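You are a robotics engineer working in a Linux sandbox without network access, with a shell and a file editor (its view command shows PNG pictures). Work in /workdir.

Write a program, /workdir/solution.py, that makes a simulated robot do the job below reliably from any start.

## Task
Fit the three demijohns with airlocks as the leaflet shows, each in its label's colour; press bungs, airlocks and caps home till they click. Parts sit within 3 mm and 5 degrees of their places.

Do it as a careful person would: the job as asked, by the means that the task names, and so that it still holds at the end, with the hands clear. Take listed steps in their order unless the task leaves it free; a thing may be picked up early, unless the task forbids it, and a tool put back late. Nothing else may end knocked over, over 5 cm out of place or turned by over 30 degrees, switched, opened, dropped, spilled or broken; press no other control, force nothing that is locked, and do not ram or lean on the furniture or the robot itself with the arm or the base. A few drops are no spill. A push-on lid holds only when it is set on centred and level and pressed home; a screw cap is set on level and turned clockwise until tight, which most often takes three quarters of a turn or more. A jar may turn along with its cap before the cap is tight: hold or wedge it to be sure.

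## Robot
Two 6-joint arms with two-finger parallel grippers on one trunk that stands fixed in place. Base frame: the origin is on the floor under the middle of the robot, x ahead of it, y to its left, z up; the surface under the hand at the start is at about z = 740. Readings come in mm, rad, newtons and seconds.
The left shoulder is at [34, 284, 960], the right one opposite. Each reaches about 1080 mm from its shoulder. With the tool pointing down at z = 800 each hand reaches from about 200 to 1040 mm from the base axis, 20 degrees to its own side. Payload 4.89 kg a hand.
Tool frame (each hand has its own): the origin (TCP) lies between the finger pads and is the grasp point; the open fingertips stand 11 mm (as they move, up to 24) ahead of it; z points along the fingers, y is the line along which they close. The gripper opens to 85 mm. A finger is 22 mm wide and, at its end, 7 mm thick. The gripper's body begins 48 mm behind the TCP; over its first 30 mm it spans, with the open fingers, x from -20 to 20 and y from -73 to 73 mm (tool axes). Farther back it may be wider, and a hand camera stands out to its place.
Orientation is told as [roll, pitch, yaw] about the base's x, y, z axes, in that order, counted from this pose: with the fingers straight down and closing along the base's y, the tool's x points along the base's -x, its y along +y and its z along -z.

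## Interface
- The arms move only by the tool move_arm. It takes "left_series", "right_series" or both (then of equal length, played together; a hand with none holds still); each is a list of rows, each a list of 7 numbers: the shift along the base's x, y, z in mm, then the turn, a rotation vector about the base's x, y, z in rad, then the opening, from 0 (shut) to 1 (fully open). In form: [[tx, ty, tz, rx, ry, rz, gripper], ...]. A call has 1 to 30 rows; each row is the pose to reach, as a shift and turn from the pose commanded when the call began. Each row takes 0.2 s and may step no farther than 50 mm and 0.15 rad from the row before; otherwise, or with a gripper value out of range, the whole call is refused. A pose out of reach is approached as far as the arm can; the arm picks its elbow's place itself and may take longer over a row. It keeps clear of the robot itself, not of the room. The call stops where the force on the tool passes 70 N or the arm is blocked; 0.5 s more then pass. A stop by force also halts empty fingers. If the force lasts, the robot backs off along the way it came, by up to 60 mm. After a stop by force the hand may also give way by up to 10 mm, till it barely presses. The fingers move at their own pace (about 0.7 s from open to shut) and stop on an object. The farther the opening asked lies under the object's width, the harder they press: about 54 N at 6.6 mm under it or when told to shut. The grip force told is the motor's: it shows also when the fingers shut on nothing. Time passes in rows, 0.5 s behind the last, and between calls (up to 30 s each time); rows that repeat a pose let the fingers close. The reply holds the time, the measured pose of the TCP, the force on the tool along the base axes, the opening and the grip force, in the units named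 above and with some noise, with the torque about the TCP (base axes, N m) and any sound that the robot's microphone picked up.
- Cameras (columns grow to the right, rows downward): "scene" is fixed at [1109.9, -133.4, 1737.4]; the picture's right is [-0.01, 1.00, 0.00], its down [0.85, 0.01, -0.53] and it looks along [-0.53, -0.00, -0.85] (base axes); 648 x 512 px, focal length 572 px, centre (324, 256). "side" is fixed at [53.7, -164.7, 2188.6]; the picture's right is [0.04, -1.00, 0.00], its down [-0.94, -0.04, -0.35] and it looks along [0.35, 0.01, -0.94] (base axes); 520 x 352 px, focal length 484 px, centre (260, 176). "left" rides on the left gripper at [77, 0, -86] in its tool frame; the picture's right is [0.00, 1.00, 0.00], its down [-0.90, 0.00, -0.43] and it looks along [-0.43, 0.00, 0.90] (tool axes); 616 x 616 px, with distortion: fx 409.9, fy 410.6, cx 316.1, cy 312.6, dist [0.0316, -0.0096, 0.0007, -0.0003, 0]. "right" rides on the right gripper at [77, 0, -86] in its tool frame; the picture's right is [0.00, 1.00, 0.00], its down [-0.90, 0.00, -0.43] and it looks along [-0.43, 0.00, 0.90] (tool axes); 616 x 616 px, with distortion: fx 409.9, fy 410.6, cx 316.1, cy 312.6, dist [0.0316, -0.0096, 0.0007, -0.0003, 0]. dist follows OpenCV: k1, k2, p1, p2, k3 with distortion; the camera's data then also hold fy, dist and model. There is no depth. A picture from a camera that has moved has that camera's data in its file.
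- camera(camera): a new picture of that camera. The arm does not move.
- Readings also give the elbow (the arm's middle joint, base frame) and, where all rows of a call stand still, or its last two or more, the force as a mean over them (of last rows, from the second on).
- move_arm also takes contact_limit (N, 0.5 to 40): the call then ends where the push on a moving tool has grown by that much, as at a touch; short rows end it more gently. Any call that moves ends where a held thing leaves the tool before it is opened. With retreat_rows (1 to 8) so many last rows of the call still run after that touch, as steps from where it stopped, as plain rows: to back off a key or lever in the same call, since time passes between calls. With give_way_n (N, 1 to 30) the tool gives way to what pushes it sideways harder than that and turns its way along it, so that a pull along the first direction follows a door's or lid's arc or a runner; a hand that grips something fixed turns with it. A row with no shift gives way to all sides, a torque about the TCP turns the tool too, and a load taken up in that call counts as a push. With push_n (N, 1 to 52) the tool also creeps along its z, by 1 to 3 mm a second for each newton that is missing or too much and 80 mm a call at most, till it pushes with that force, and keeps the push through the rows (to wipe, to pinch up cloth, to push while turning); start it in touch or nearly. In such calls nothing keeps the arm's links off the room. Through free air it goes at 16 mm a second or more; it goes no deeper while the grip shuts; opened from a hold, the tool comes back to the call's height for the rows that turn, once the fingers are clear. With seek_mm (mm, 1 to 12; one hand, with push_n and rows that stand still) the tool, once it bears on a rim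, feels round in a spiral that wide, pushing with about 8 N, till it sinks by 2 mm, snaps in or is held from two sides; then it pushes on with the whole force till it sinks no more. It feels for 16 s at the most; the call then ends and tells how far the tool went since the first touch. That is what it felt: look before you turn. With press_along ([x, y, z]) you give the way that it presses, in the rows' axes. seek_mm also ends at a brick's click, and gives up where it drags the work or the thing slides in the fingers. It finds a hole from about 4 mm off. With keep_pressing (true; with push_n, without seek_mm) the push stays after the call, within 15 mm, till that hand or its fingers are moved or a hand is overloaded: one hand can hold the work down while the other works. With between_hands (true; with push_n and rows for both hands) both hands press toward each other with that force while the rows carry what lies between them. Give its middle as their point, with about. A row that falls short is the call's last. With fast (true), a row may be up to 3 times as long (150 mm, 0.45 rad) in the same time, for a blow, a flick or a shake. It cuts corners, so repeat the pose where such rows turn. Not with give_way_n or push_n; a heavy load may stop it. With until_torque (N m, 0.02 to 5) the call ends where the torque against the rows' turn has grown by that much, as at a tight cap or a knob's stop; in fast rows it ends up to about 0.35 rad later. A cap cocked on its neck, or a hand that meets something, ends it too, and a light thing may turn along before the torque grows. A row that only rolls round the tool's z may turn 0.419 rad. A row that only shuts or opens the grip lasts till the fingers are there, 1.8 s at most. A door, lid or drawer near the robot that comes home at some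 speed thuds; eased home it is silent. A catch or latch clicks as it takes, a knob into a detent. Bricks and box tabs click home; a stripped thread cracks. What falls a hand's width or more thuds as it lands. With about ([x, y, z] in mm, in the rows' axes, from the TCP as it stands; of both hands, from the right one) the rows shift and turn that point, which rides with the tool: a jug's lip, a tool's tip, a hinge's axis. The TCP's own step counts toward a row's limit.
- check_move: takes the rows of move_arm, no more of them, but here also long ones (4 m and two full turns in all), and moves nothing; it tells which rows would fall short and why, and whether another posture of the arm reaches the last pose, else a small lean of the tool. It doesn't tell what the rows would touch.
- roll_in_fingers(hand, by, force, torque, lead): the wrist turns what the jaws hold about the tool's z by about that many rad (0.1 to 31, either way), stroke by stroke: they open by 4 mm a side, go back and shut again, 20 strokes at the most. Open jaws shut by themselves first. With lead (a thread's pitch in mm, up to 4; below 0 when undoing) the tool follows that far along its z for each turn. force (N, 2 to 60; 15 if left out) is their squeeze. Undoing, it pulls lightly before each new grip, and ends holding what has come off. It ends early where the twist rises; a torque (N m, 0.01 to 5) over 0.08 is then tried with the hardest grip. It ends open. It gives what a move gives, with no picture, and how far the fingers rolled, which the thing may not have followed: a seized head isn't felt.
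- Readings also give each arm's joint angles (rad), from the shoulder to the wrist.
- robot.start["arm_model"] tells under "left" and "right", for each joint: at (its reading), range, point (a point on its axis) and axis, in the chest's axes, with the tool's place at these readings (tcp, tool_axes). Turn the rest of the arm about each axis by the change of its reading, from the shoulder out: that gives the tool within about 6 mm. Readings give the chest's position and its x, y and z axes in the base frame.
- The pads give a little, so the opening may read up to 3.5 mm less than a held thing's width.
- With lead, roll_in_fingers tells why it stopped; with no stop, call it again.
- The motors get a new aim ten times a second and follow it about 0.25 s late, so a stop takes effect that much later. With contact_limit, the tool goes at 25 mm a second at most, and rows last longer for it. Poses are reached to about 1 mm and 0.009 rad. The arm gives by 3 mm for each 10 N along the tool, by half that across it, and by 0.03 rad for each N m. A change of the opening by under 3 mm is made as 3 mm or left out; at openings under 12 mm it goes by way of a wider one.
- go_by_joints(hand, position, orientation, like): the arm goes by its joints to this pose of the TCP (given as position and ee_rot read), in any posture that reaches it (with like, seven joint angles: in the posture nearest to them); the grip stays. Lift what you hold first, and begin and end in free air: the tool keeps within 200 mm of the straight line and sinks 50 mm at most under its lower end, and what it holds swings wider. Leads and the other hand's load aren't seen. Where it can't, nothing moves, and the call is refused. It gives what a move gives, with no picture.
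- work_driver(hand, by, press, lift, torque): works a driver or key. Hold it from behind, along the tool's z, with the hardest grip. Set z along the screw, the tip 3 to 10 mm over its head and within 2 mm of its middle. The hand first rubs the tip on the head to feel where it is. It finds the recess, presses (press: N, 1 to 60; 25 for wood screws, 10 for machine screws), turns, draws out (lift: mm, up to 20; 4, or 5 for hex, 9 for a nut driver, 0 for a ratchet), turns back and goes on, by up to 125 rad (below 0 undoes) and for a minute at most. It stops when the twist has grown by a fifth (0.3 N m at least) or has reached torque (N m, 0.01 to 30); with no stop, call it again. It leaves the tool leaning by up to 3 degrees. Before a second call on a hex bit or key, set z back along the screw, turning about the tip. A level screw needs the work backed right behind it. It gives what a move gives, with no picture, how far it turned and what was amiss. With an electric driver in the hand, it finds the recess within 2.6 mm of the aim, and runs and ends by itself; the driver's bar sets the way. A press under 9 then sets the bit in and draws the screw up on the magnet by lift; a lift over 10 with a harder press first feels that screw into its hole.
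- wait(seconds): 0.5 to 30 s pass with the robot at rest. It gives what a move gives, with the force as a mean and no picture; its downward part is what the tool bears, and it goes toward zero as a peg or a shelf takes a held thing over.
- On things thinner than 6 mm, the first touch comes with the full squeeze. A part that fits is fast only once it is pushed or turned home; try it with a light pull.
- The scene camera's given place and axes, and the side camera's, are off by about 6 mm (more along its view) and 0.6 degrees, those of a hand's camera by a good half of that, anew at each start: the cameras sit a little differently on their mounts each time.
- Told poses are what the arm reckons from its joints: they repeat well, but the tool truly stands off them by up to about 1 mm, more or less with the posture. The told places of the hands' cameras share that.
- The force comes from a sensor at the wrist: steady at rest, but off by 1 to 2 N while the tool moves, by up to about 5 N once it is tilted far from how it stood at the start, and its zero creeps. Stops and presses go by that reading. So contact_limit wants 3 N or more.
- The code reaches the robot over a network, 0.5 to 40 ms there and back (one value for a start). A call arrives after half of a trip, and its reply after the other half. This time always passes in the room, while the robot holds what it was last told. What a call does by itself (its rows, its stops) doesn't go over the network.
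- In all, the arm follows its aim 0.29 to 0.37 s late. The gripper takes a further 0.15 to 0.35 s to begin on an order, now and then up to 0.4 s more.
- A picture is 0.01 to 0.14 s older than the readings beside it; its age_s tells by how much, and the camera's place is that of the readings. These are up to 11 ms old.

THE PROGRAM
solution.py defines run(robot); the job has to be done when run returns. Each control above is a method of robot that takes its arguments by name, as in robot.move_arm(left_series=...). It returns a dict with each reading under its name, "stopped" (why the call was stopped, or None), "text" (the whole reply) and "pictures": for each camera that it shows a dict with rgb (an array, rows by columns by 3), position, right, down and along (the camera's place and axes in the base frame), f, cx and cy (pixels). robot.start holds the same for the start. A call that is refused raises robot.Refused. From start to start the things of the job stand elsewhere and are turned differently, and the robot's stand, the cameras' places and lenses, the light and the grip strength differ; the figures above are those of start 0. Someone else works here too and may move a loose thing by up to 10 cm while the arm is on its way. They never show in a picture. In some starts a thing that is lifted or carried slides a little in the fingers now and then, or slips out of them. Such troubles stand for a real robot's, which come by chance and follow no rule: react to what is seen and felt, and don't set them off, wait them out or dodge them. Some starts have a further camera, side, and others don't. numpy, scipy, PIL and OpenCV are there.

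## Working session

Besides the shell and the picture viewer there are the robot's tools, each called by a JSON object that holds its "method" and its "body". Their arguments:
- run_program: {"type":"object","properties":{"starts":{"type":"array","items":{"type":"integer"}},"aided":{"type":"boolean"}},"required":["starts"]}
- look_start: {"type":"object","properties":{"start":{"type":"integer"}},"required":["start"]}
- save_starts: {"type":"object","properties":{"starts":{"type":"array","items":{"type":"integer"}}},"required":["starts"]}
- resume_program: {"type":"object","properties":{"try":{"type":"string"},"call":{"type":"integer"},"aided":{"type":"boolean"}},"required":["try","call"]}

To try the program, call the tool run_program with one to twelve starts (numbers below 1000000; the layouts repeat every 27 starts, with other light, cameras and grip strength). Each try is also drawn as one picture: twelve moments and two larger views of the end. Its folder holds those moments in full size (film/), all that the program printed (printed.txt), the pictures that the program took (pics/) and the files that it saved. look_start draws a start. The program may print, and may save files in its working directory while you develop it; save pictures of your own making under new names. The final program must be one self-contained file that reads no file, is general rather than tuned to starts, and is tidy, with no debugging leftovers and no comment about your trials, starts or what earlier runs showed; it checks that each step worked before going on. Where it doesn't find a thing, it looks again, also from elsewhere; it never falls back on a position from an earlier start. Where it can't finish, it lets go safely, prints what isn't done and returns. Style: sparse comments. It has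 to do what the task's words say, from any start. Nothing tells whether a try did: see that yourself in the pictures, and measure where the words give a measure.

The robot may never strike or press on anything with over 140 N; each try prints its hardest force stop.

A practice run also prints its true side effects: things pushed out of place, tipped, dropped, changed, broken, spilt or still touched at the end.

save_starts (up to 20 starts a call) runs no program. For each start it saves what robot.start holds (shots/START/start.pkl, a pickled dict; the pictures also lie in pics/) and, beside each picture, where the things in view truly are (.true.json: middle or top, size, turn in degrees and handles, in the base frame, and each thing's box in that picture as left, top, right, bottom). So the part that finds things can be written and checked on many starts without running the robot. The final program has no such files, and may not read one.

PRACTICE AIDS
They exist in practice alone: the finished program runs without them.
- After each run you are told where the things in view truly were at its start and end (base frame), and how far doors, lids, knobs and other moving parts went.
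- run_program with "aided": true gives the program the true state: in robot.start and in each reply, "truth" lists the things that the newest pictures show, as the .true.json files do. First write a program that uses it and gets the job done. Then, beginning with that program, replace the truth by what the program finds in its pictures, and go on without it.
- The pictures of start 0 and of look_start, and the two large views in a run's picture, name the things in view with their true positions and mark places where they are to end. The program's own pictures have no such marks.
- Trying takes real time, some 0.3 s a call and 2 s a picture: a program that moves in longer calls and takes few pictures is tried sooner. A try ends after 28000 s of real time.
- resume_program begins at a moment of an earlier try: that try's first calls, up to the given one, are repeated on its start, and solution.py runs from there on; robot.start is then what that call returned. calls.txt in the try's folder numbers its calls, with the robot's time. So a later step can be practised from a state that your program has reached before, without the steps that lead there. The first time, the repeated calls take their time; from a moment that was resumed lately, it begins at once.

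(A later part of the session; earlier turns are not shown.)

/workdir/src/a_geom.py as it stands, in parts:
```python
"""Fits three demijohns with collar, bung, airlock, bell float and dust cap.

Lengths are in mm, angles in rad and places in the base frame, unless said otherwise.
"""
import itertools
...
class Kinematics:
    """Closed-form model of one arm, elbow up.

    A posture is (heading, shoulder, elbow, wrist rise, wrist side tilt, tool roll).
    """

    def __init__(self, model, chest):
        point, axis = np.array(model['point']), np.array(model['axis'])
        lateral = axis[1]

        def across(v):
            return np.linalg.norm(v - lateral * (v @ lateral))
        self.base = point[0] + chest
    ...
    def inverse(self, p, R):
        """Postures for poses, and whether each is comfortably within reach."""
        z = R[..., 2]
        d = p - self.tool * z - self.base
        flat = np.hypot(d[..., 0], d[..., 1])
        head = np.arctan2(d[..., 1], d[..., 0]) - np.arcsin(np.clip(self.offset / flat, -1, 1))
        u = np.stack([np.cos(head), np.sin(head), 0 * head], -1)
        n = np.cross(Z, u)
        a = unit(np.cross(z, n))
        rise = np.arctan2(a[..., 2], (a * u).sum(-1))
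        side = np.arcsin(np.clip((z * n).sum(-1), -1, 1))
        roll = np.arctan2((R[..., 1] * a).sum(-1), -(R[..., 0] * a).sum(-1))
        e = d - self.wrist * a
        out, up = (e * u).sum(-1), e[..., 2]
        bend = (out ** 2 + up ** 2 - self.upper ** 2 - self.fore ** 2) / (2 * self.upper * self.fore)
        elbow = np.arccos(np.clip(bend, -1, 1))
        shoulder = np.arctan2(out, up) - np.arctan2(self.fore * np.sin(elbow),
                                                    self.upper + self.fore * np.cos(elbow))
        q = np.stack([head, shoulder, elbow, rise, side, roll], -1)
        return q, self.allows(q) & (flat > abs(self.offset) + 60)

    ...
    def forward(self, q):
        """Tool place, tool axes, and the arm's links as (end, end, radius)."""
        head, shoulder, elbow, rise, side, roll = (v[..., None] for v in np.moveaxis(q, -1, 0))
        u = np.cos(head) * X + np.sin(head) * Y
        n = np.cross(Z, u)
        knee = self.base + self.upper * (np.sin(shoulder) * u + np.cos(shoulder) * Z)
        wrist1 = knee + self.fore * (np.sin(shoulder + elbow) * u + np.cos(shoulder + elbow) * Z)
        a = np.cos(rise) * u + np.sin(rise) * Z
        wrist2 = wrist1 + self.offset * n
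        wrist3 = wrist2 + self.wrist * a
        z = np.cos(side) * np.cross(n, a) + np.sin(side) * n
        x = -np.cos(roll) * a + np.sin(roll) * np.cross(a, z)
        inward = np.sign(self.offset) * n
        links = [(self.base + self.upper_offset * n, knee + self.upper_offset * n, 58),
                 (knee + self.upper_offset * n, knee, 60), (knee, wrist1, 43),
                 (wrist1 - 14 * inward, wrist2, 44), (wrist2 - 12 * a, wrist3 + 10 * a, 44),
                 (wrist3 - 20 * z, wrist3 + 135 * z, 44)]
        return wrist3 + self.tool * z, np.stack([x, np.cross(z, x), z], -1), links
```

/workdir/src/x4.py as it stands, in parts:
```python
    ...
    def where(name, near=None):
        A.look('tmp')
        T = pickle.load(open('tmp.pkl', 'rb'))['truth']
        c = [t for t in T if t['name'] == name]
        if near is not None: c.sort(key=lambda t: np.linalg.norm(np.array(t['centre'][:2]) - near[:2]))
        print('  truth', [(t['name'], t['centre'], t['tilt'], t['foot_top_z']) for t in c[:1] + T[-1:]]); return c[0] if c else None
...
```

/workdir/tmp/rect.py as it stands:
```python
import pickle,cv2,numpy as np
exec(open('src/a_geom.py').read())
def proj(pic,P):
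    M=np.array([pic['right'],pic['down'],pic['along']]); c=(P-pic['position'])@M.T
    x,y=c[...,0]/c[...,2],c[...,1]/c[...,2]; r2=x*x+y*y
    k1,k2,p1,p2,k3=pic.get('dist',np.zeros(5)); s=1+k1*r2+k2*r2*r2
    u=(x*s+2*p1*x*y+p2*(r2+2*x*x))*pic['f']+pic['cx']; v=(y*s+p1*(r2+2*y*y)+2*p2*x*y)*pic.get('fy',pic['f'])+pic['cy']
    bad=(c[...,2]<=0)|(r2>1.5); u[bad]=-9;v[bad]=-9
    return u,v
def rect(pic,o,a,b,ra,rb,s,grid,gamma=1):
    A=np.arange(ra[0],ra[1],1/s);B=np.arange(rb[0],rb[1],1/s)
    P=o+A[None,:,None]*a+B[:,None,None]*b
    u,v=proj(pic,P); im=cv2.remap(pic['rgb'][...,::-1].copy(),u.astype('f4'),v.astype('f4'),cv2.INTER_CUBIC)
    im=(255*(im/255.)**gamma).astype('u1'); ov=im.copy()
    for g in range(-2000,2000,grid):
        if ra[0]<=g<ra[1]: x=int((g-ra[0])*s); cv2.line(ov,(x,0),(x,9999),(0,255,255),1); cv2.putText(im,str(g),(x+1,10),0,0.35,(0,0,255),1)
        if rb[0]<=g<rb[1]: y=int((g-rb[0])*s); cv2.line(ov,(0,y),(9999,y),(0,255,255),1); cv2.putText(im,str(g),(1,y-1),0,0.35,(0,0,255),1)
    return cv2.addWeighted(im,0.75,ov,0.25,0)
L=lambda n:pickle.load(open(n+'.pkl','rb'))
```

View /workdir/tmp/a.jpg

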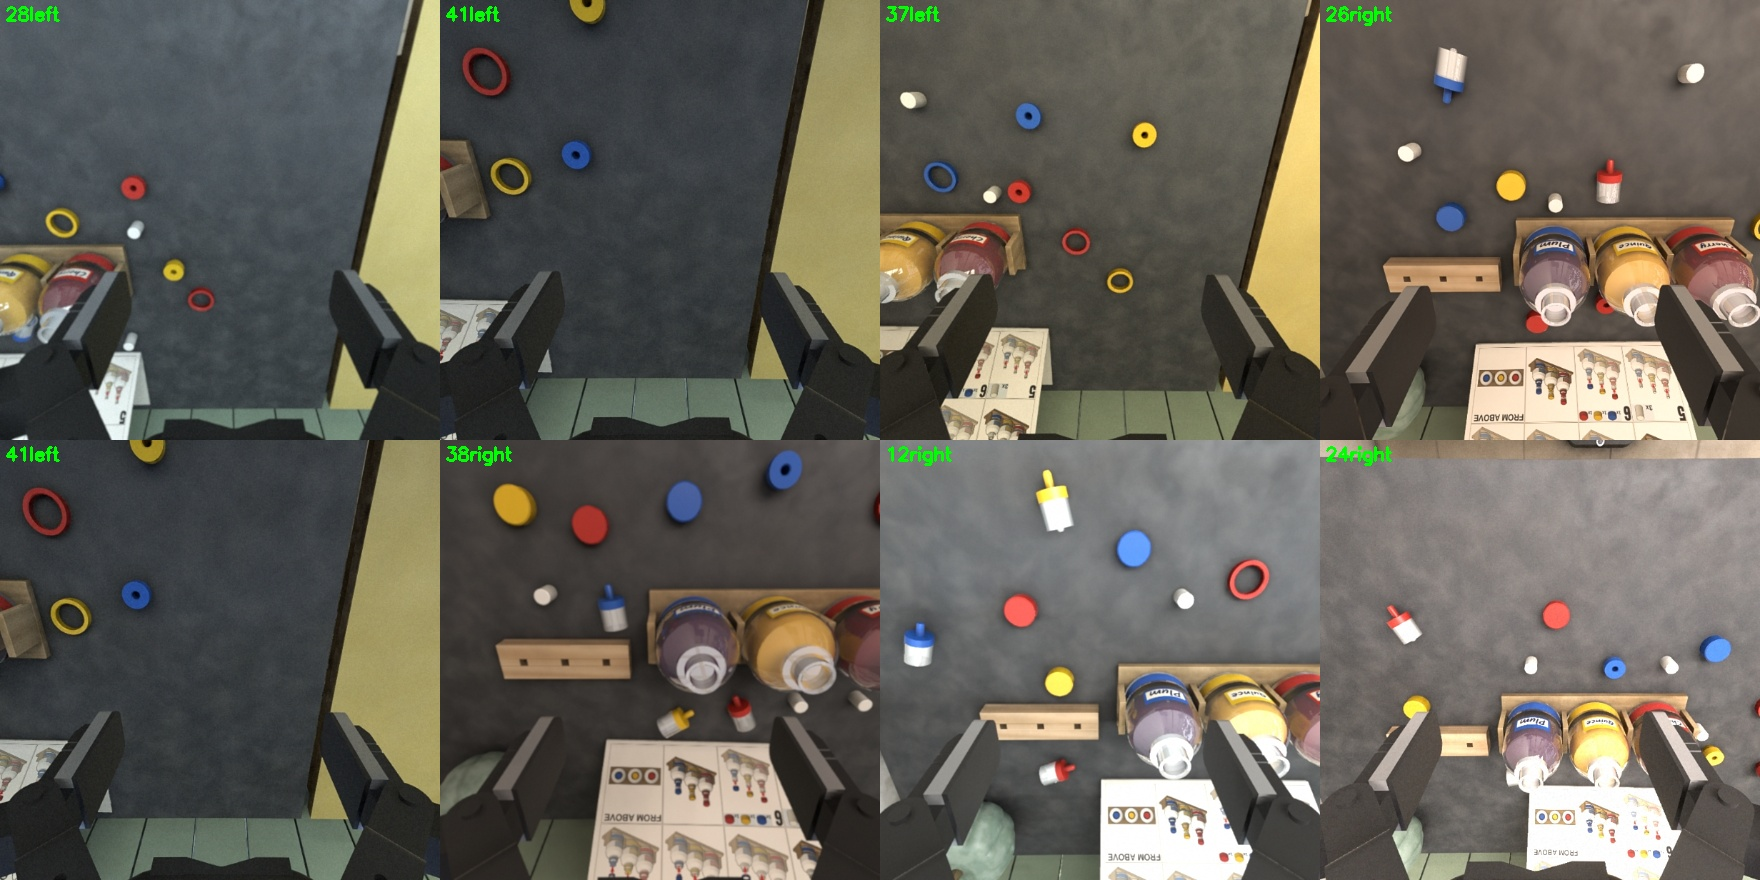

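```bash
cd /workdir; cp src/a_geom.py tmp/old_geom.py; sed -i "s#src/a_geom.py#tmp/old_geom.py#" tmp/rect.py; mkdir -p old; mv src/x*.py base.py old/; rm src/a_geom.py
cat > src/a_model.py <<'E'
"""Fits three demijohns with collar, bung, airlock, bell float and dust cap.

Lengths are in mm, angles in rad and places in the base frame, unless said otherwise.
"""
import itertools
from dataclasses import dataclass, replace
from functools import cached_property
from typing import NamedTuple

import cv2
import numpy as np
from scipy import ndimage
from scipy.optimize import least_squares
from scipy.sparse.csgraph import dijkstra
from scipy.spatial.transform import Rotation

X, Y, Z = np.eye(3)
DOWN = np.diag([-1.0, 1.0, -1.0])
TABLE = 740.0
COLOURS = ('red', 'yellow', 'blue')


class Setback(Exception):
    """A step did not work out and has to be tried afresh."""


# ---------------------------------------------------------------- geometry

def norm(v):
    return np.linalg.norm(v, axis=-1)


def unit(v):
    return v / np.maximum(norm(v), 1e-9)[..., None]


def turn(vector):
    return Rotation.from_rotvec(vector).as_matrix()


def heading(angle):
    return np.array([np.cos(angle), np.sin(angle), 0.0])


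def bearing(v):
    return np.arctan2(v[1], v[0])


def crosswise(axis):
    a = unit(np.cross(axis, X if abs(axis[0]) < 0.7 else Y))
    return a, np.cross(axis, a)


def tool_axes(yaw=0.0, pitch=0.0):
    """Axes of a tool that points down, leant by pitch so that it points towards yaw."""
    return turn(Z * yaw) @ turn(-Y * pitch) @ DOWN


def slab(start, ray, low, high):
    ray = np.where(abs(ray) < 1e-9, 1e-9, ray)
    a, b = (low - start) / ray, (high - start) / ray
    return np.minimum(a, b), np.maximum(a, b)


def circle(centre, axis, radius, step=2.0):
    """Points and tangents."""
    angle = np.linspace(0, 2 * np.pi, max(12, int(2 * np.pi * radius / step)), endpoint=False)
    a, b = crosswise(axis)
    radial = np.outer(np.cos(angle), a) + np.outer(np.sin(angle), b)
    return centre + radius * radial, np.cross(axis, radial)


def line(a, b, step=2.0):
    """Points and tangents."""
    count = max(1, int(norm(b - a) / step))
    return (a + np.outer((np.arange(count) + 0.5) / count, b - a), np.tile(unit(b - a), (count, 1)))


def joined(curves):
    return tuple(np.concatenate(column) for column in zip(*curves))


class Tube(NamedTuple):
    foot: np.ndarray
    axis: np.ndarray
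    length: float
    outer: float
    inner: float = 0.0

    def ends(self, radius):
        ring = circle(self.foot, self.axis, radius, radius / 4)[0]
        return ring, ring + self.length * self.axis

    def corners(self):
        return np.concatenate(self.ends(self.outer))

    def distance(self, points):
        d = points - self.foot
        along = d @ self.axis
        radial = norm(d - along[..., None] * self.axis) - self.outer
        axial = np.maximum(-along, along - self.length)
        return (np.hypot(np.maximum(radial, 0), np.maximum(axial, 0))
                + np.minimum(np.maximum(radial, axial), 0))

    def hides(self, points, eye, skin=0.3):
        start, ray = points - self.foot, eye - points
        height, rise = start @ self.axis, ray @ self.axis
        a, b = start - np.outer(height, self.axis), ray - np.outer(rise, self.axis)
        first, last = np.clip(slab(height, rise, skin, self.length - skin), 0, 1)
        nearest = np.clip(-(a * b).sum(-1) / ((b * b).sum(-1) + 1e-9), first, last)
        least, *ends = (norm(a + t[:, None] * b) for t in (nearest, first, last))
        return (first < last) & (least < self.outer - skin) & (np.maximum(*ends) > self.inner + skin)

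    def flanks(self, eye):
        """The two straight lines of the outline."""
        flat = eye - self.foot - self.axis * ((eye - self.foot) @ self.axis)
        if norm(flat) < 1.2 * self.outer:
            return []
        cos, u = self.outer / norm(flat), unit(flat)
        feet = [self.foot + self.outer * (cos * u + s * np.sqrt(1 - cos ** 2) * np.cross(self.axis, u))
                for s in (-1, 1)]
        return [line(foot, foot + self.length * self.axis) for foot in feet]


class Box(NamedTuple):
    centre: np.ndarray
    axes: np.ndarray
    half: np.ndarray

    def lattice(self, step):
        grids = [np.linspace(-h, h, int(np.ceil(2 * h / step)) + 1) for h in self.half]
        return self.centre + np.array(list(itertools.product(*grids))) @ self.axes.T

    def corners(self):
        return self.lattice(1e4)

    def distance(self, points):
        d = abs((points - self.centre) @ self.axes) - self.half
        return norm(np.maximum(d, 0)) + np.minimum(d.max(-1), 0)

    def hides(self, points, eye, skin=0.3):
        first, last = slab((points - self.centre) @ self.axes, (eye - points) @ self.axes,
                           skin - self.half, self.half - skin)
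        return np.maximum(first.max(-1), 0) < np.minimum(last.min(-1), 1)


def hidden(points, eye, solids):
    result = np.zeros(len(points), bool)
    for solid in solids:
        result |= solid.hides(points, eye)
    return result


# ---------------------------------------------------------------- the things of the job

class Kind(NamedTuple):
    tubes: tuple    # (outer radius, inner radius, from, to), counted from the foot
    rims: tuple     # (radius, height) of the edges that show
    radius: float
    length: float
    seat: float     # height of the foot over the table once fitted
    mouth: float    # height of the foot over the table where it begins to engage
    depth: float    # how far below its top the fingertips hold it
    squeeze: float


KINDS = {
    'collar': Kind(((27, 21, 0, 12),), ((27, 0), (27, 12), (21, 0), (21, 12)),
                   27, 12, 152, 174, 10.5, 5),
    'bung': Kind(((14, 6, 0, 14), (19, 6, 14, 28)), ((19, 14), (19, 28), (6, 28), (12.5, 0)),
                 19, 28, 160, 174, 14, 4.5),
    'airlock': Kind(((5.5, 0, 0, 20), (19, 0, 20, 32), (18.5, 16, 32, 64), (5, 0, 32, 68)),
                    ((19, 20), (19, 32), (18.5, 64), (16, 64)), 19, 68, 168, 188, 22, 8),
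    'float': Kind(((11, 0, 0, 31),), ((11, 0), (11, 31)), 11, 31, 208, 236, 11, 4),
    'cap': Kind(((23, 0, 0, 21),), ((23, 0), (23, 21)), 23, 21, 225, 232, 17, 9),
}
STEPS = tuple(KINDS)


@dataclass(frozen=True, eq=False)
class Part:
    kind: str
    colour: str
    centre: np.ndarray
    axis: np.ndarray    # from its foot to its top

    def __str__(self):
        return f'{self.colour} {self.kind}'

    @property
    def shape(self):
        return KINDS[self.kind]

    @property
    def lying(self):
        return abs(self.axis[2]) < 0.7

    def at(self, height):
        return self.centre + (height - self.shape.length / 2) * self.axis

    def moved(self, shift, spin, pivot):
        R = turn(spin)
        return replace(self, centre=pivot + R @ (self.centre - pivot) + shift, axis=R @ self.axis)

    def seen_from(self, place, axes):
        return replace(self, centre=(self.centre - place) @ axes, axis=self.axis @ axes)

    def carried_to(self, place, axes):
        return replace(self, centre=place + axes @ self.centre, axis=axes @ self.axis)

    def solids(self):
        return [Tube(self.at(low), self.axis, high - low, outer, inner)
                for outer, inner, low, high in self.shape.tubes]

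    def edges(self, eye):
        rims = [circle(self.at(height), self.axis, radius, min(2.0, radius / 8))
                for radius, height in self.shape.rims]
        return joined(rims + [f for tube in self.solids()[:3] for f in tube.flanks(eye)])


def resting(kind, colour, spot, axis):
    """A part that rests on the table with its middle over the spot."""
    part = Part(kind, colour, np.array([spot[0], spot[1], TABLE]), axis)
    lowest = min(min(tube.foot[2], tube.foot[2] + tube.length * axis[2])
                 - tube.outer * np.hypot(axis[0], axis[1]) for tube in part.solids())
    return replace(part, centre=part.centre + Z * (TABLE - lowest))


@dataclass(frozen=True, eq=False)
class Stand:
    centre: np.ndarray
    yaw: float          # the row of demijohns runs along the y of this heading
    colours: tuple
    fitted: frozenset = frozenset()    # (colour, kind)

    SPACING = 120.0
    BOARD = np.array([60.0, 185.0, 5.0])
    BELLY = ((55, 10, 100), (53, 100, 110), (49, 110, 120), (44, 120, 129), (36, 129, 142))
    NECK = ((28, 0, 142, 152), (19, 15, 152, 174))

    @property
    def axes(self):
        return turn(Z * self.yaw)

    @property
    def top(self):
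        return TABLE + max([174] + [KINDS[k].seat + KINDS[k].length for _, k in self.fitted])

    def jar(self, colour):
        return self.centre + self.axes[:, 1] * self.SPACING * (self.colours.index(colour) - 1)

    def seat(self, kind, colour):
        shape = KINDS[kind]
        return Part(kind, 'white' if kind == 'float' else colour,
                    self.jar(colour) + Z * (shape.seat + shape.length / 2), Z)

    def with_parts(self, parts):
        return replace(self, fitted=self.fitted | set(parts))

    def moved(self, shift, spin, pivot):
        return replace(self, centre=pivot + turn(spin) @ (self.centre - pivot) + shift,
                       yaw=self.yaw + spin[2])

    def neck(self, colour):
        return [Tube(self.jar(colour) + Z * low, Z, high - low, outer, inner)
                for outer, inner, low, high in self.NECK]

    def solids(self):
        solids = [Box(self.centre + Z * self.BOARD[2], self.axes, self.BOARD)]
        solids += [Box(self.centre + self.axes @ [0, y, 40], self.axes, np.array([35.0, 5, 30]))
                   for y in self.SPACING * (np.arange(4) - 1.5)]
        for colour in self.colours:
            solids += [Tube(self.jar(colour) + Z * low, Z, high - low, radius)
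                       for radius, low, high in self.BELLY] + self.neck(colour)
        return solids + [s for colour, kind in self.fitted for s in self.seat(kind, colour).solids()]

    def edges(self, eye):
        corners = [self.centre + self.axes @ (self.BOARD * [x, y, 2])
                   for x, y in ((-1, -1), (1, -1), (1, 1), (-1, 1))]
        curves = [line(corners[i - 1], corners[i], 5.0) for i in range(4)]
        for colour in self.colours:
            rims = [(19, 174), (15, 174)] * ((colour, 'bung') not in self.fitted)
            rims += [(28, 152)] * ((colour, 'collar') not in self.fitted)
            curves += [circle(self.jar(colour) + Z * height, Z, radius) for radius, height in rims]
            curves += [f for tube in self.neck(colour) for f in tube.flanks(eye)]
            curves += [self.seat(kind, colour).edges(eye) for kind in ('bung', 'airlock', 'cap')
                       if (colour, kind) in self.fitted]
        return joined(curves)


# ---------------------------------------------------------------- the robot's shape

def fingertip(opening):
    """How far the fingertips stand ahead of the TCP."""
    return np.sqrt(57.5 ** 2 - (opening / 2 - 5.7) ** 2) - 33.0


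def gripper_boxes(opening):
    """In the tool frame: the two pads, the other links, and the camera with its fittings."""
    h, tip = opening / 2, fingertip(opening)
    knee, crank = (h + 25, tip - 50), (58 + 0.07 * opening, -63 - 0.29 * opening)
    bars = [((h + 3.5, tip), (h + 3.5, tip - 38), 3.5, 11), ((h + 9.5, tip - 6), (h + 9.5, tip - 44), 3.5, 10),
            ((h + 2, tip - 43), (h + 30, tip - 51), 7, 15), (knee, crank, 7, 12),
            ((h + 7, tip - 44), (13, -78), 7, 20), ((0, -60), (30, -60), 12, 20)]
    boxes = []
    for (a, b, thick, wide), side in itertools.product(bars, (1, -1)):
        a, b = np.array([0, side * a[0], a[1]]), np.array([0, side * b[0], b[1]])
        along = unit(b - a)
        boxes.append(Box((a + b) / 2, np.stack([X, np.cross(along, X), along], 1),
                         np.array([wide, thick, norm(b - a) / 2])))
    return boxes + [Box(np.array([-44.0, 0, -104]), np.eye(3), np.array([13.0, 18, 22])),
                    Box(np.array([81.0, 0, -98]), turn(-Y * 0.44), np.array([14.0, 18, 13]))]


class Kinematics:
    """Closed-form model of one arm, elbow up.

    A posture is (heading, shoulder, elbow, wrist rise, wrist side tilt, tool roll).
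    """

    def __init__(self, model, chest):
        point, axis = np.array(model['point']), np.array(model['axis'])
        lateral = axis[1]
        self.base = point[0] + chest
        self.upper = norm(np.cross(point[3] - point[1], lateral))
        self.fore = norm(np.cross(point[4] - point[3], lateral))
        self.offset = (point[5] - point[0]) @ lateral
        self.upper_offset = (point[1] - point[0]) @ lateral
        self.wrist = abs((point[6] - point[5]) @ axis[5])
        self.tool = abs((np.array(model['tcp']) - point[5]) @ axis[6])
        self.limit = np.array(model['range'])[:, 1]

    def inverse(self, place, axes):
        """Postures for poses, and whether each is comfortably within reach."""
        z = axes[..., 2]
        d = place - self.tool * z - self.base
        flat = np.maximum(np.hypot(d[..., 0], d[..., 1]), abs(self.offset))
        head = np.arctan2(d[..., 1], d[..., 0]) - np.arcsin(self.offset / flat)
        u = np.stack([np.cos(head), np.sin(head), 0 * head], -1)
        n = np.cross(Z, u)
        a = unit(np.cross(z, n))
        rise = np.arctan2(a[..., 2], (a * u).sum(-1))
        side = np.arcsin(np.clip((z * n).sum(-1), -1, 1))
        roll = np.arctan2((axes[..., 1] * a).sum(-1), -(axes[..., 0] * a).sum(-1))
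        e = d - self.wrist * a
        out, up = (e * u).sum(-1), e[..., 2]
        bend = (out ** 2 + up ** 2 - self.upper ** 2 - self.fore ** 2) / (2 * self.upper * self.fore)
        elbow = np.arccos(np.clip(bend, -1, 1))
        shoulder = np.arctan2(out, up) - np.arctan2(self.fore * np.sin(elbow),
                                                    self.upper + self.fore * np.cos(elbow))
        ok = ((abs(head) < 1.6) & (shoulder > -0.7) & (shoulder < self.limit[1] - 0.1)
              & (elbow > 0.28) & (elbow < self.limit[3] - 0.25) & (flat > abs(self.offset) + 90)
              & (shoulder + elbow + rise < self.limit[4] - 0.2) & (rise > -1.0) & (rise < 1.85)
              & (abs(side) < 1.0) & (abs(roll) < self.limit[6] - 0.06))
        return np.stack([head, shoulder, elbow, rise, side, roll], -1), ok

    def forward(self, posture):
        """Tool place, tool axes, and the arm's links as (end, end, radius)."""
        head, shoulder, elbow, rise, side, roll = (v[..., None] for v in np.moveaxis(posture, -1, 0))
        u = np.cos(head) * X + np.sin(head) * Y
        n = np.cross(Z, u)
        knee = self.base + self.upper * (np.sin(shoulder) * u + np.cos(shoulder) * Z)
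        wrist1 = knee + self.fore * (np.sin(shoulder + elbow) * u + np.cos(shoulder + elbow) * Z)
        a = np.cos(rise) * u + np.sin(rise) * Z
        wrist2 = wrist1 + self.offset * n
        wrist3 = wrist2 + self.wrist * a
        z = np.cos(side) * np.cross(n, a) + np.sin(side) * n
        x = np.sin(roll) * np.cross(a, z) - np.cos(roll) * a
        upper = self.upper_offset * n
        links = [(self.base + upper, knee + upper, 58), (knee + upper, knee, 60), (knee, wrist1, 43),
                 (wrist1 - 0.12 * self.offset * n, wrist2, 44), (wrist2 - 12 * a, wrist3 + 8 * a, 44),
                 (wrist3 - 20 * z, wrist3 + 132 * z, 41)]
        return wrist3 + self.tool * z, np.stack([x, np.cross(z, x), z], -1), links
E
cat > src/b_vision.py <<'E'


# ---------------------------------------------------------------- vision

def disc(radius):
    return cv2.getStructuringElement(cv2.MORPH_ELLIPSE, (2 * int(radius) + 1,) * 2)


def morph(mask, operation, radius):
    return cv2.morphologyEx(mask.astype(np.uint8), operation, disc(radius)) > 0


def sample(image, pixels):
    return cv2.remap(image, pixels.astype(np.float32), None, cv2.INTER_LINEAR)


def fill_hull(canvas, pixels, value=1):
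    hull = cv2.convexHull(np.clip(pixels * 16, -1e5, 1e5).round().astype(np.int32))
    cv2.fillConvexPoly(canvas, hull, value, shift=4)
    return canvas


def told_pose(data):
    u, _, v = np.linalg.svd(np.stack([data['right'], data['down'], data['along']], 1))
    return np.array(data['position'], float), u @ v


class Picture:
    """A picture of a hand's camera, with the pose of that hand."""

    def __init__(self, data, hand):
        self.hand, self.opening = hand, hand.opening
        self.rgb = (data['rgb'] * hand.balance).astype(np.float32)
        self.size = np.array(self.rgb.shape[1::-1])
        self.focal = np.array([data['f'], data.get('fy', data['f'])])
        self.middle = np.array([data['cx'], data['cy']])
        self.lens = np.array(data.get('dist', np.zeros(5)), float)
        self.told = told_pose(data)
        self.tool_axes = self.told[1] @ hand.mount[1].T
        self.tool_place = self.told[0] - self.tool_axes @ hand.mount[0]
        self.correct(hand.correction)

    def correct(self, correction):
        self.eye = self.told[0] + self.told[1] @ correction[:3]
        self.axes = self.told[1] @ turn(correction[3:])

    def project(self, points):
        local = (points - self.eye) @ self.axes
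        flat = local[..., :2] / np.maximum(local[..., 2:], 1.0)
        x, y = np.moveaxis(flat, -1, 0)
        k1, k2, p1, p2, k3 = self.lens
        r2 = np.minimum(x * x + y * y, 1.5)
        skew = np.stack([2 * p1 * x * y + p2 * (r2 + 2 * x * x), p1 * (r2 + 2 * y * y) + 2 * p2 * x * y], -1)
        bent = flat * (1 + r2 * (k1 + r2 * (k2 + r2 * k3)))[..., None] + skew
        return np.where(local[..., 2:] > 1.0, bent * self.focal + self.middle, -1e3)

    def on_level(self, pixel, z):
        flat = cv2.undistortPoints(((pixel - self.middle) / self.focal)[None, None], np.eye(3), self.lens)
        ray = self.axes @ np.append(flat, 1)
        return self.eye + ray * (z - self.eye[2]) / min(ray[2], -1e-3)

    def gripper(self, margin=3.0):
        """The fingers as solids; the pads keep their faces, so that a held part shows."""
        boxes = []
        for i, box in enumerate(gripper_boxes(self.opening)[:-2]):
            centre = box.centre + Y * np.sign(box.centre[1]) * margin * (i < 2)
            boxes.append(Box(self.tool_place + self.tool_axes @ centre, self.tool_axes @ box.axes,
                             box.half + margin))
        return boxes

    def shows(self, points, solids, border=5):
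        pixels = self.project(points)
        inside = ((pixels > border) & (pixels < self.size - 1 - border)).all(-1)
        inside[inside] = ~hidden(points[inside], self.eye, solids)
        return inside

    def silhouette(self, solids, margin=0):
        canvas = np.zeros(self.size[::-1], np.uint8)
        for solid in solids:
            corners = solid.corners()
            corners = corners[(corners - self.eye) @ self.axes[:, 2] > 15]
            if len(corners) > 2:
                fill_hull(canvas, self.project(corners))
        return morph(canvas, cv2.MORPH_DILATE, margin)

    def clear_of(self, solids):
        return ~(self.silhouette(self.gripper(), 4) | self.silhouette(solids, 2))

    @cached_property
    def hsv(self):
        smooth = cv2.GaussianBlur(self.rgb, (0, 0), 0.8)
        return cv2.split(cv2.cvtColor(smooth, cv2.COLOR_RGB2HSV))

    @cached_property
    def gradient(self):
        """Along columns and rows, for each colour, relative to the brightness."""
        smooth = cv2.GaussianBlur(self.rgb, (0, 0), 0.9)
        level = cv2.GaussianBlur(self.rgb.max(2), (0, 0), 8.0)[..., None] + 30
        return [cv2.Sobel(smooth, -1, dx, 1 - dx) / (8 * level) for dx in (1, 0)]

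    @cached_property
    def table(self):
        """Bare table top: wide, smooth, grey and fairly dark."""
        smooth = cv2.GaussianBlur(self.rgb, (0, 0), 2.0)
        value = smooth.max(2)
        log = np.log(smooth.mean(2) + 20)
        slope = np.hypot(cv2.Sobel(log, -1, 1, 0), cv2.Sobel(log, -1, 0, 1)) / 8
        plain = (slope < 0.018) & (value - smooth.min(2) < 0.1 * value + 3) & (value < 200)
        labels, count = ndimage.label(morph(plain & self.clear_of([]), cv2.MORPH_OPEN, 5))
        if not count:
            return plain & False
        index = np.arange(1, count + 1)
        area, level = np.bincount(labels.ravel())[1:], ndimage.mean(value, labels, index)
        usual = level[np.argmax(area / level ** 2)]
        return morph(np.isin(labels, index[(area > 600) & (level < 1.4 * usual)]), cv2.MORPH_DILATE, 3)

    @cached_property
    def masks(self):
        hue, saturation, value = self.hsv
        weight = cv2.resize(self.table.astype(np.float32), None, fx=0.125, fy=0.125, interpolation=cv2.INTER_AREA)
        small = cv2.resize(value * self.table, weight.shape[::-1], interpolation=cv2.INTER_AREA)
        ground = ((cv2.GaussianBlur(small, (0, 0), 4) + 0.1) / (cv2.GaussianBlur(weight, (0, 0), 4) + 1e-3))
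        ground = cv2.resize(ground, tuple(self.size))
        lit = value * saturation > 16
        return {'red': lit & (saturation > 0.42) & ((hue < 16) | (hue > 345)),
                'yellow': lit & (saturation > 0.5) & (hue > 38) & (hue < 68),
                'blue': lit & (saturation > 0.35) & (hue > 200) & (hue < 238),
                'white': (saturation < 0.22) & (value > 1.25 * ground + 12),
                'wood': lit & (saturation > 0.18) & (saturation < 0.65) & (hue > 18) & (hue < 48)}


class Fit(NamedTuple):
    thing: object
    support: float    # share of the edges in view that the picture bears out
    count: int


def twist(shift=(0, 0, 0), spin=(0, 0, 0)):
    return np.concatenate([shift, spin]).astype(float)


def edge_profiles(picture, points, tangents, reach):
    """Offsets across each edge, the strength of the picture's edges there, and the normals."""
    pixels = picture.project(points)
    along = unit(picture.project(points + 0.05 * tangents) - pixels)
    normals = along[:, ::-1] * [-1, 1]
    offsets = np.arange(-reach - 1, reach + 1.5, 1.0)
    places = pixels[:, None] + offsets[:, None] * normals[:, None]
    gx, gy = (sample(g, places) for g in picture.gradient)
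    across, lengthwise = (norm(gx * v[:, :1, None] + gy * v[:, 1:, None]) for v in (normals, along))
    before, here, after = across[:, :-2], across[:, 1:-1], across[:, 2:]
    peak = (here >= before) & (here > after) & (here > 1.8 * lengthwise[:, 1:-1])
    strength = peak * here ** 2 / (here ** 2 + 0.025 ** 2)
    fine = 0.5 * (after - before) / np.maximum(2 * here - before - after, 1e-6)
    return offsets[1:-1] + np.clip(fine, -0.5, 0.5), strength, normals


def fit_edges(picture, thing, pivot, motions, others=(), search=True):
    """Moves a model till its edges lie on the picture's.

    motions are twists about the pivot; the search goes up to once each of them, either way.
    """
    motions = np.array(motions)
    screens = picture.gripper() + list(others)
    support, count = 0.0, 0
    for span in (1.0, 0.25) * search + (0, 0, 0):
        points, tangents = thing.edges(picture.eye)
        seen = picture.shows(points, screens + thing.solids())
        points, tangents, count = points[seen], tangents[seen], int(seen.sum())
        if count < 20:
            return Fit(thing, 0.0, count)
        flows = motions[:, None, :3] + np.cross(motions[:, None, 3:], points - pivot)
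        flows = (picture.project(points + 0.01 * flows) - picture.project(points)) * 100
        reach = int(min(span * norm(flows).sum(0).max(), 70)) + 3
        offsets, strength, normals = edge_profiles(picture, points, tangents, reach)
        effect = (flows * normals).sum(-1).T
        rows = np.arange(count)
        if span:
            sweep = span * np.percentile(abs(effect), 90, axis=0)
            ticks = np.clip(np.ceil(sweep), 1, 11).astype(int)
            width = 1.0 + 1.5 * (sweep / ticks).max()
            tent = -(np.arange(-int(width), int(width) + 1) / width) ** 2
            score = ndimage.grey_dilation(strength, structure=tent[None], mode='constant')
            trials = np.array(list(itertools.product(*[np.linspace(-span, span, 2 * t + 1) for t in ticks])))
            columns = np.clip((trials @ effect.T).round().astype(int) + reach, 0, 2 * reach)
            amount = trials[np.argmax(score[rows, columns].mean(1) - 0.01 * norm(trials))]
        else:
            best = np.argmax(strength / (1 + (offsets / 1.5) ** 2), axis=1)
            gap, trust = offsets[rows, best], strength[rows, best]
            amount = np.zeros(len(motions))
            for _ in range(5):
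                weight = trust / (1 + ((gap - effect @ amount) / 0.8) ** 2)
                amount = np.linalg.solve((effect.T * weight) @ effect + 4 * np.eye(len(motions)),
                                         (effect.T * weight) @ gap)
            support = float(np.mean(trust * (abs(gap - effect @ amount) < 1.5)))
        move = amount @ motions
        thing = thing.moved(move[:3], move[3:], pivot)
    return Fit(thing, support, count)


def refine_resting(picture, part, others, reach=4.0):
    motions = [twist(X * reach), twist(Y * reach)] + [twist(spin=Z * 0.15)] * part.lying
    return fit_edges(picture, part, part.centre, motions, others)


def rest_poses(colour):
    """Groups of (kind, axis) in which a part of this colour can rest, likeliest first."""
    around = [heading(a) for a in np.arange(24) * np.pi / 12]
    if colour == 'white':
        return [[('float', Z)], [('float', axis) for axis in around[:12]]]
    return [[('collar', Z), ('bung', Z), ('cap', Z), ('bung', -Z), ('airlock', -Z)],
            [('airlock', axis) for axis in around],
            [('bung', unit(axis + Z * rise)) for axis in around for rise in (0, 0.42)]
            + [('cap', axis) for axis in around[:12]]]


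def match_blob(picture, colour, spot, mask, clear):
    """The resting part whose silhouette best explains the colour round a spot, and its score."""
    view = unit(spot - picture.eye)
    frame = np.array(crosswise(view))
    span, size = 76, 46
    ticks = np.arange(-span, span + 1.0)
    pixels = picture.project(spot + np.stack(np.meshgrid(ticks, ticks), -1) @ frame)
    paint, bright, known = (sample(m.astype(np.float32), pixels)
                            for m in (mask & clear, picture.masks['white'] & clear, clear))

    def flatten(points):
        rays = points - picture.eye
        return (rays * (norm(spot - picture.eye) / (rays @ view))[:, None]) @ frame.T + size

    def draw(points):
        canvas = fill_hull(np.zeros((2 * (2 * size + 1),) * 2, np.uint8), 2 * flatten(points) + 0.5)
        return cv2.resize(canvas.astype(np.float32), None, fx=0.5, fy=0.5, interpolation=cv2.INTER_AREA)

    def overlap(image, template):
        return cv2.matchTemplate(image, template, cv2.TM_CCORR)

    best = (0.0, None)
    for group in rest_poses(colour):
        for kind, axis in group:
            part = resting(kind, colour, spot, axis)
            tubes = part.solids()
            body = np.max([draw(t.corners()) for t in tubes[:2]], axis=0)
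            if kind == 'collar':
                body -= np.min([draw(end) for end in tubes[0].ends(tubes[0].inner)], axis=0)
            cup = draw(tubes[2].corners()) if kind == 'airlock' else 0 * body
            rim = cv2.dilate(body, disc(6)) - body
            if kind == 'airlock':
                in_front = axis @ view < 0
                rim, body, cup = rim * (1 - cup), body * (1 - cup * in_front), 0.35 * cup * (1 - body)
            shown = overlap(known, body + cup)
            score = ((overlap(paint, body) + (overlap(bright, cup) if kind == 'airlock' else 0))
                     / (shown + overlap(paint, rim) + 1e-3))
            share = np.minimum(shown / (body + cup).sum(), overlap(known, body) / (body.sum() + 1e-3))
            score *= np.clip(share / 0.75, 0, 1) * (0.9 + 0.1 * share)
            row, column = np.unravel_index(score.argmax(), score.shape)
            if score[row, column] > best[0]:
                ray = part.centre + (np.array([column, row]) - (span - size)) @ frame - picture.eye
                centre = picture.eye + ray * (part.centre[2] - picture.eye[2]) / ray[2]
                best = (float(score[row, column]), replace(part, centre=centre))
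        if best[0] > 0.85:
            break
    return best


def find_parts(picture, screens, on_table):
    """The loose parts in a picture, each with a score."""
    clear = picture.clear_of(screens)
    found = []
    for colour in COLOURS + ('white',):
        mask = picture.masks[colour]
        if colour == 'white':
            clear = clear & ~picture.silhouette([s for part, _ in found for s in part.solids()], 3)
        waiting = morph(mask & clear, cv2.MORPH_OPEN, 1)
        for _ in range(30):
            count, labels, stats, middles = cv2.connectedComponentsWithStats(waiting.astype(np.uint8))
            if count < 2:
                break
            blob = 1 + np.argmax(stats[1:, cv2.CC_STAT_AREA])
            spot = picture.on_level(middles[blob], TABLE + 15)
            distance = norm(spot - picture.eye)
            area = stats[blob, cv2.CC_STAT_AREA] * (distance / picture.focal[0]) ** 2
            used = labels == blob
            if 150 < area < 9000 and distance < 720 and on_table(spot):
                score, part = match_blob(picture, colour, spot, mask, clear)
                if score > 0.62:
                    fit = refine_resting(picture, part, screens)
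                    covered = picture.silhouette(fit.thing.solids(), 3)
                    if fit.support > 0.25 and (covered & used).sum() > 0.25 * used.sum():
                        found.append((fit.thing, score))
                        used, clear = covered, clear & ~(covered & mask)
            waiting &= ~used
    return found


def hollow_end(picture, part):
    """Whether the end of a cap or float that faces the camera is the open one."""
    sign = np.sign((picture.eye - part.centre) @ part.axis)
    face = part.centre + sign * part.axis * part.shape.length / 2
    ticks = np.linspace(-1, 1, 31)
    grid = np.stack(np.meshgrid(ticks, ticks), -1).reshape(-1, 2)
    grid = grid[norm(grid) <= 1] * (part.shape.radius - 1.5)
    points = face + grid @ np.array(crosswise(part.axis))
    seen = picture.shows(points, picture.gripper())
    shade = np.log(sample(cv2.GaussianBlur(picture.rgb.mean(2), (0, 0), 1.2), picture.project(points[seen])[None])[0] + 10)
    basis = np.column_stack([np.ones(seen.sum()), grid[seen], grid[seen] ** 2, grid[seen].prod(1)])
    return np.std(shade - basis @ np.linalg.lstsq(basis, shade, rcond=None)[0])


def track_stand(picture, stand, pivot, others=(), reach=5.0):
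    return fit_edges(picture, stand, pivot, [twist(X * reach), twist(Y * reach), twist(spin=Z * reach / 200)], others)


def find_stand(pictures):
    """Looks for the three coloured bands in a row; gives a rough stand, or None."""
    step = 5.0
    xs, ys = np.arange(350, 1100, step), np.arange(-650, 550, step)
    spots = np.stack([*np.meshgrid(xs, ys, indexing='ij'), np.full((len(xs), len(ys)), TABLE)], -1)
    evidence = {colour: np.zeros(spots.shape[:2], np.float32) for colour in COLOURS}
    for picture in pictures:
        facing = unit((picture.eye - spots) * [1, 1, 0])
        sideways = np.cross(Z, facing)
        layers = np.dstack([picture.masks[c] for c in COLOURS]).astype(np.float32)
        votes = 0
        for angle, (height, weight) in itertools.product(np.linspace(-0.9, 0.9, 7),
                                                         ((16, 1), (26, 1), (36, 1), (50, -1), (-8, -1))):
            radial = np.cos(angle) * facing + np.sin(angle) * sideways
            votes = votes + weight * sample(layers, picture.project(spots + 53 * radial + Z * height)) / 21
        for i, colour in enumerate(COLOURS):
            evidence[colour] = np.maximum(evidence[colour], votes[..., i])
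    best = (0.25, None)
    for yaw, colours in itertools.product(np.radians(np.arange(-60, 61, 2)), itertools.permutations(COLOURS)):
        offset = np.round(heading(yaw + np.pi / 2)[:2] * Stand.SPACING / step).astype(int)
        score = np.cbrt(np.prod([np.roll(evidence[c], (1 - i) * offset, (0, 1))
                                 for i, c in enumerate(colours)], axis=0))
        index = np.unravel_index(score.argmax(), score.shape)
        if score[index] > best[0]:
            best = (score[index], Stand(spots[index], yaw, colours))
    return best[1]


def calibrate(sightings):
    """The correction to a camera's told pose that makes its (picture, part) sightings agree."""
    anchors, rows = [], []
    for picture, part in sightings:
        top = part.at(part.shape.length)
        same = [i for i, (name, place) in enumerate(anchors) if name == str(part) and norm(place - top) < 25]
        if not same:
            anchors.append((str(part), top))
        rows.append((picture, same[0] if same else len(anchors) - 1, picture.project(top)))
    places = np.array([place for _, place in anchors])
    scale = np.array([1, 1, 1, 0.002, 0.002, 0.002])

    def misses(values):
        shifted = places + np.pad(values[6:].reshape(-1, 2), ((0, 0), (0, 1)))
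        for picture in {row[0] for row in rows}:
            picture.correct(values[:6] * scale)
        return np.concatenate([values[:6] * 0.05] + [p.project(shifted[i]) - pixel for p, i, pixel in rows])

    values = np.zeros(6 + 2 * len(anchors))
    for loss in ('soft_l1', 'cauchy'):
        values = least_squares(misses, values, loss=loss, f_scale=0.7).x
    return values[:6] * scale, float(np.median(abs(misses(values)[6:])))
E
```

```text
(no output)
```

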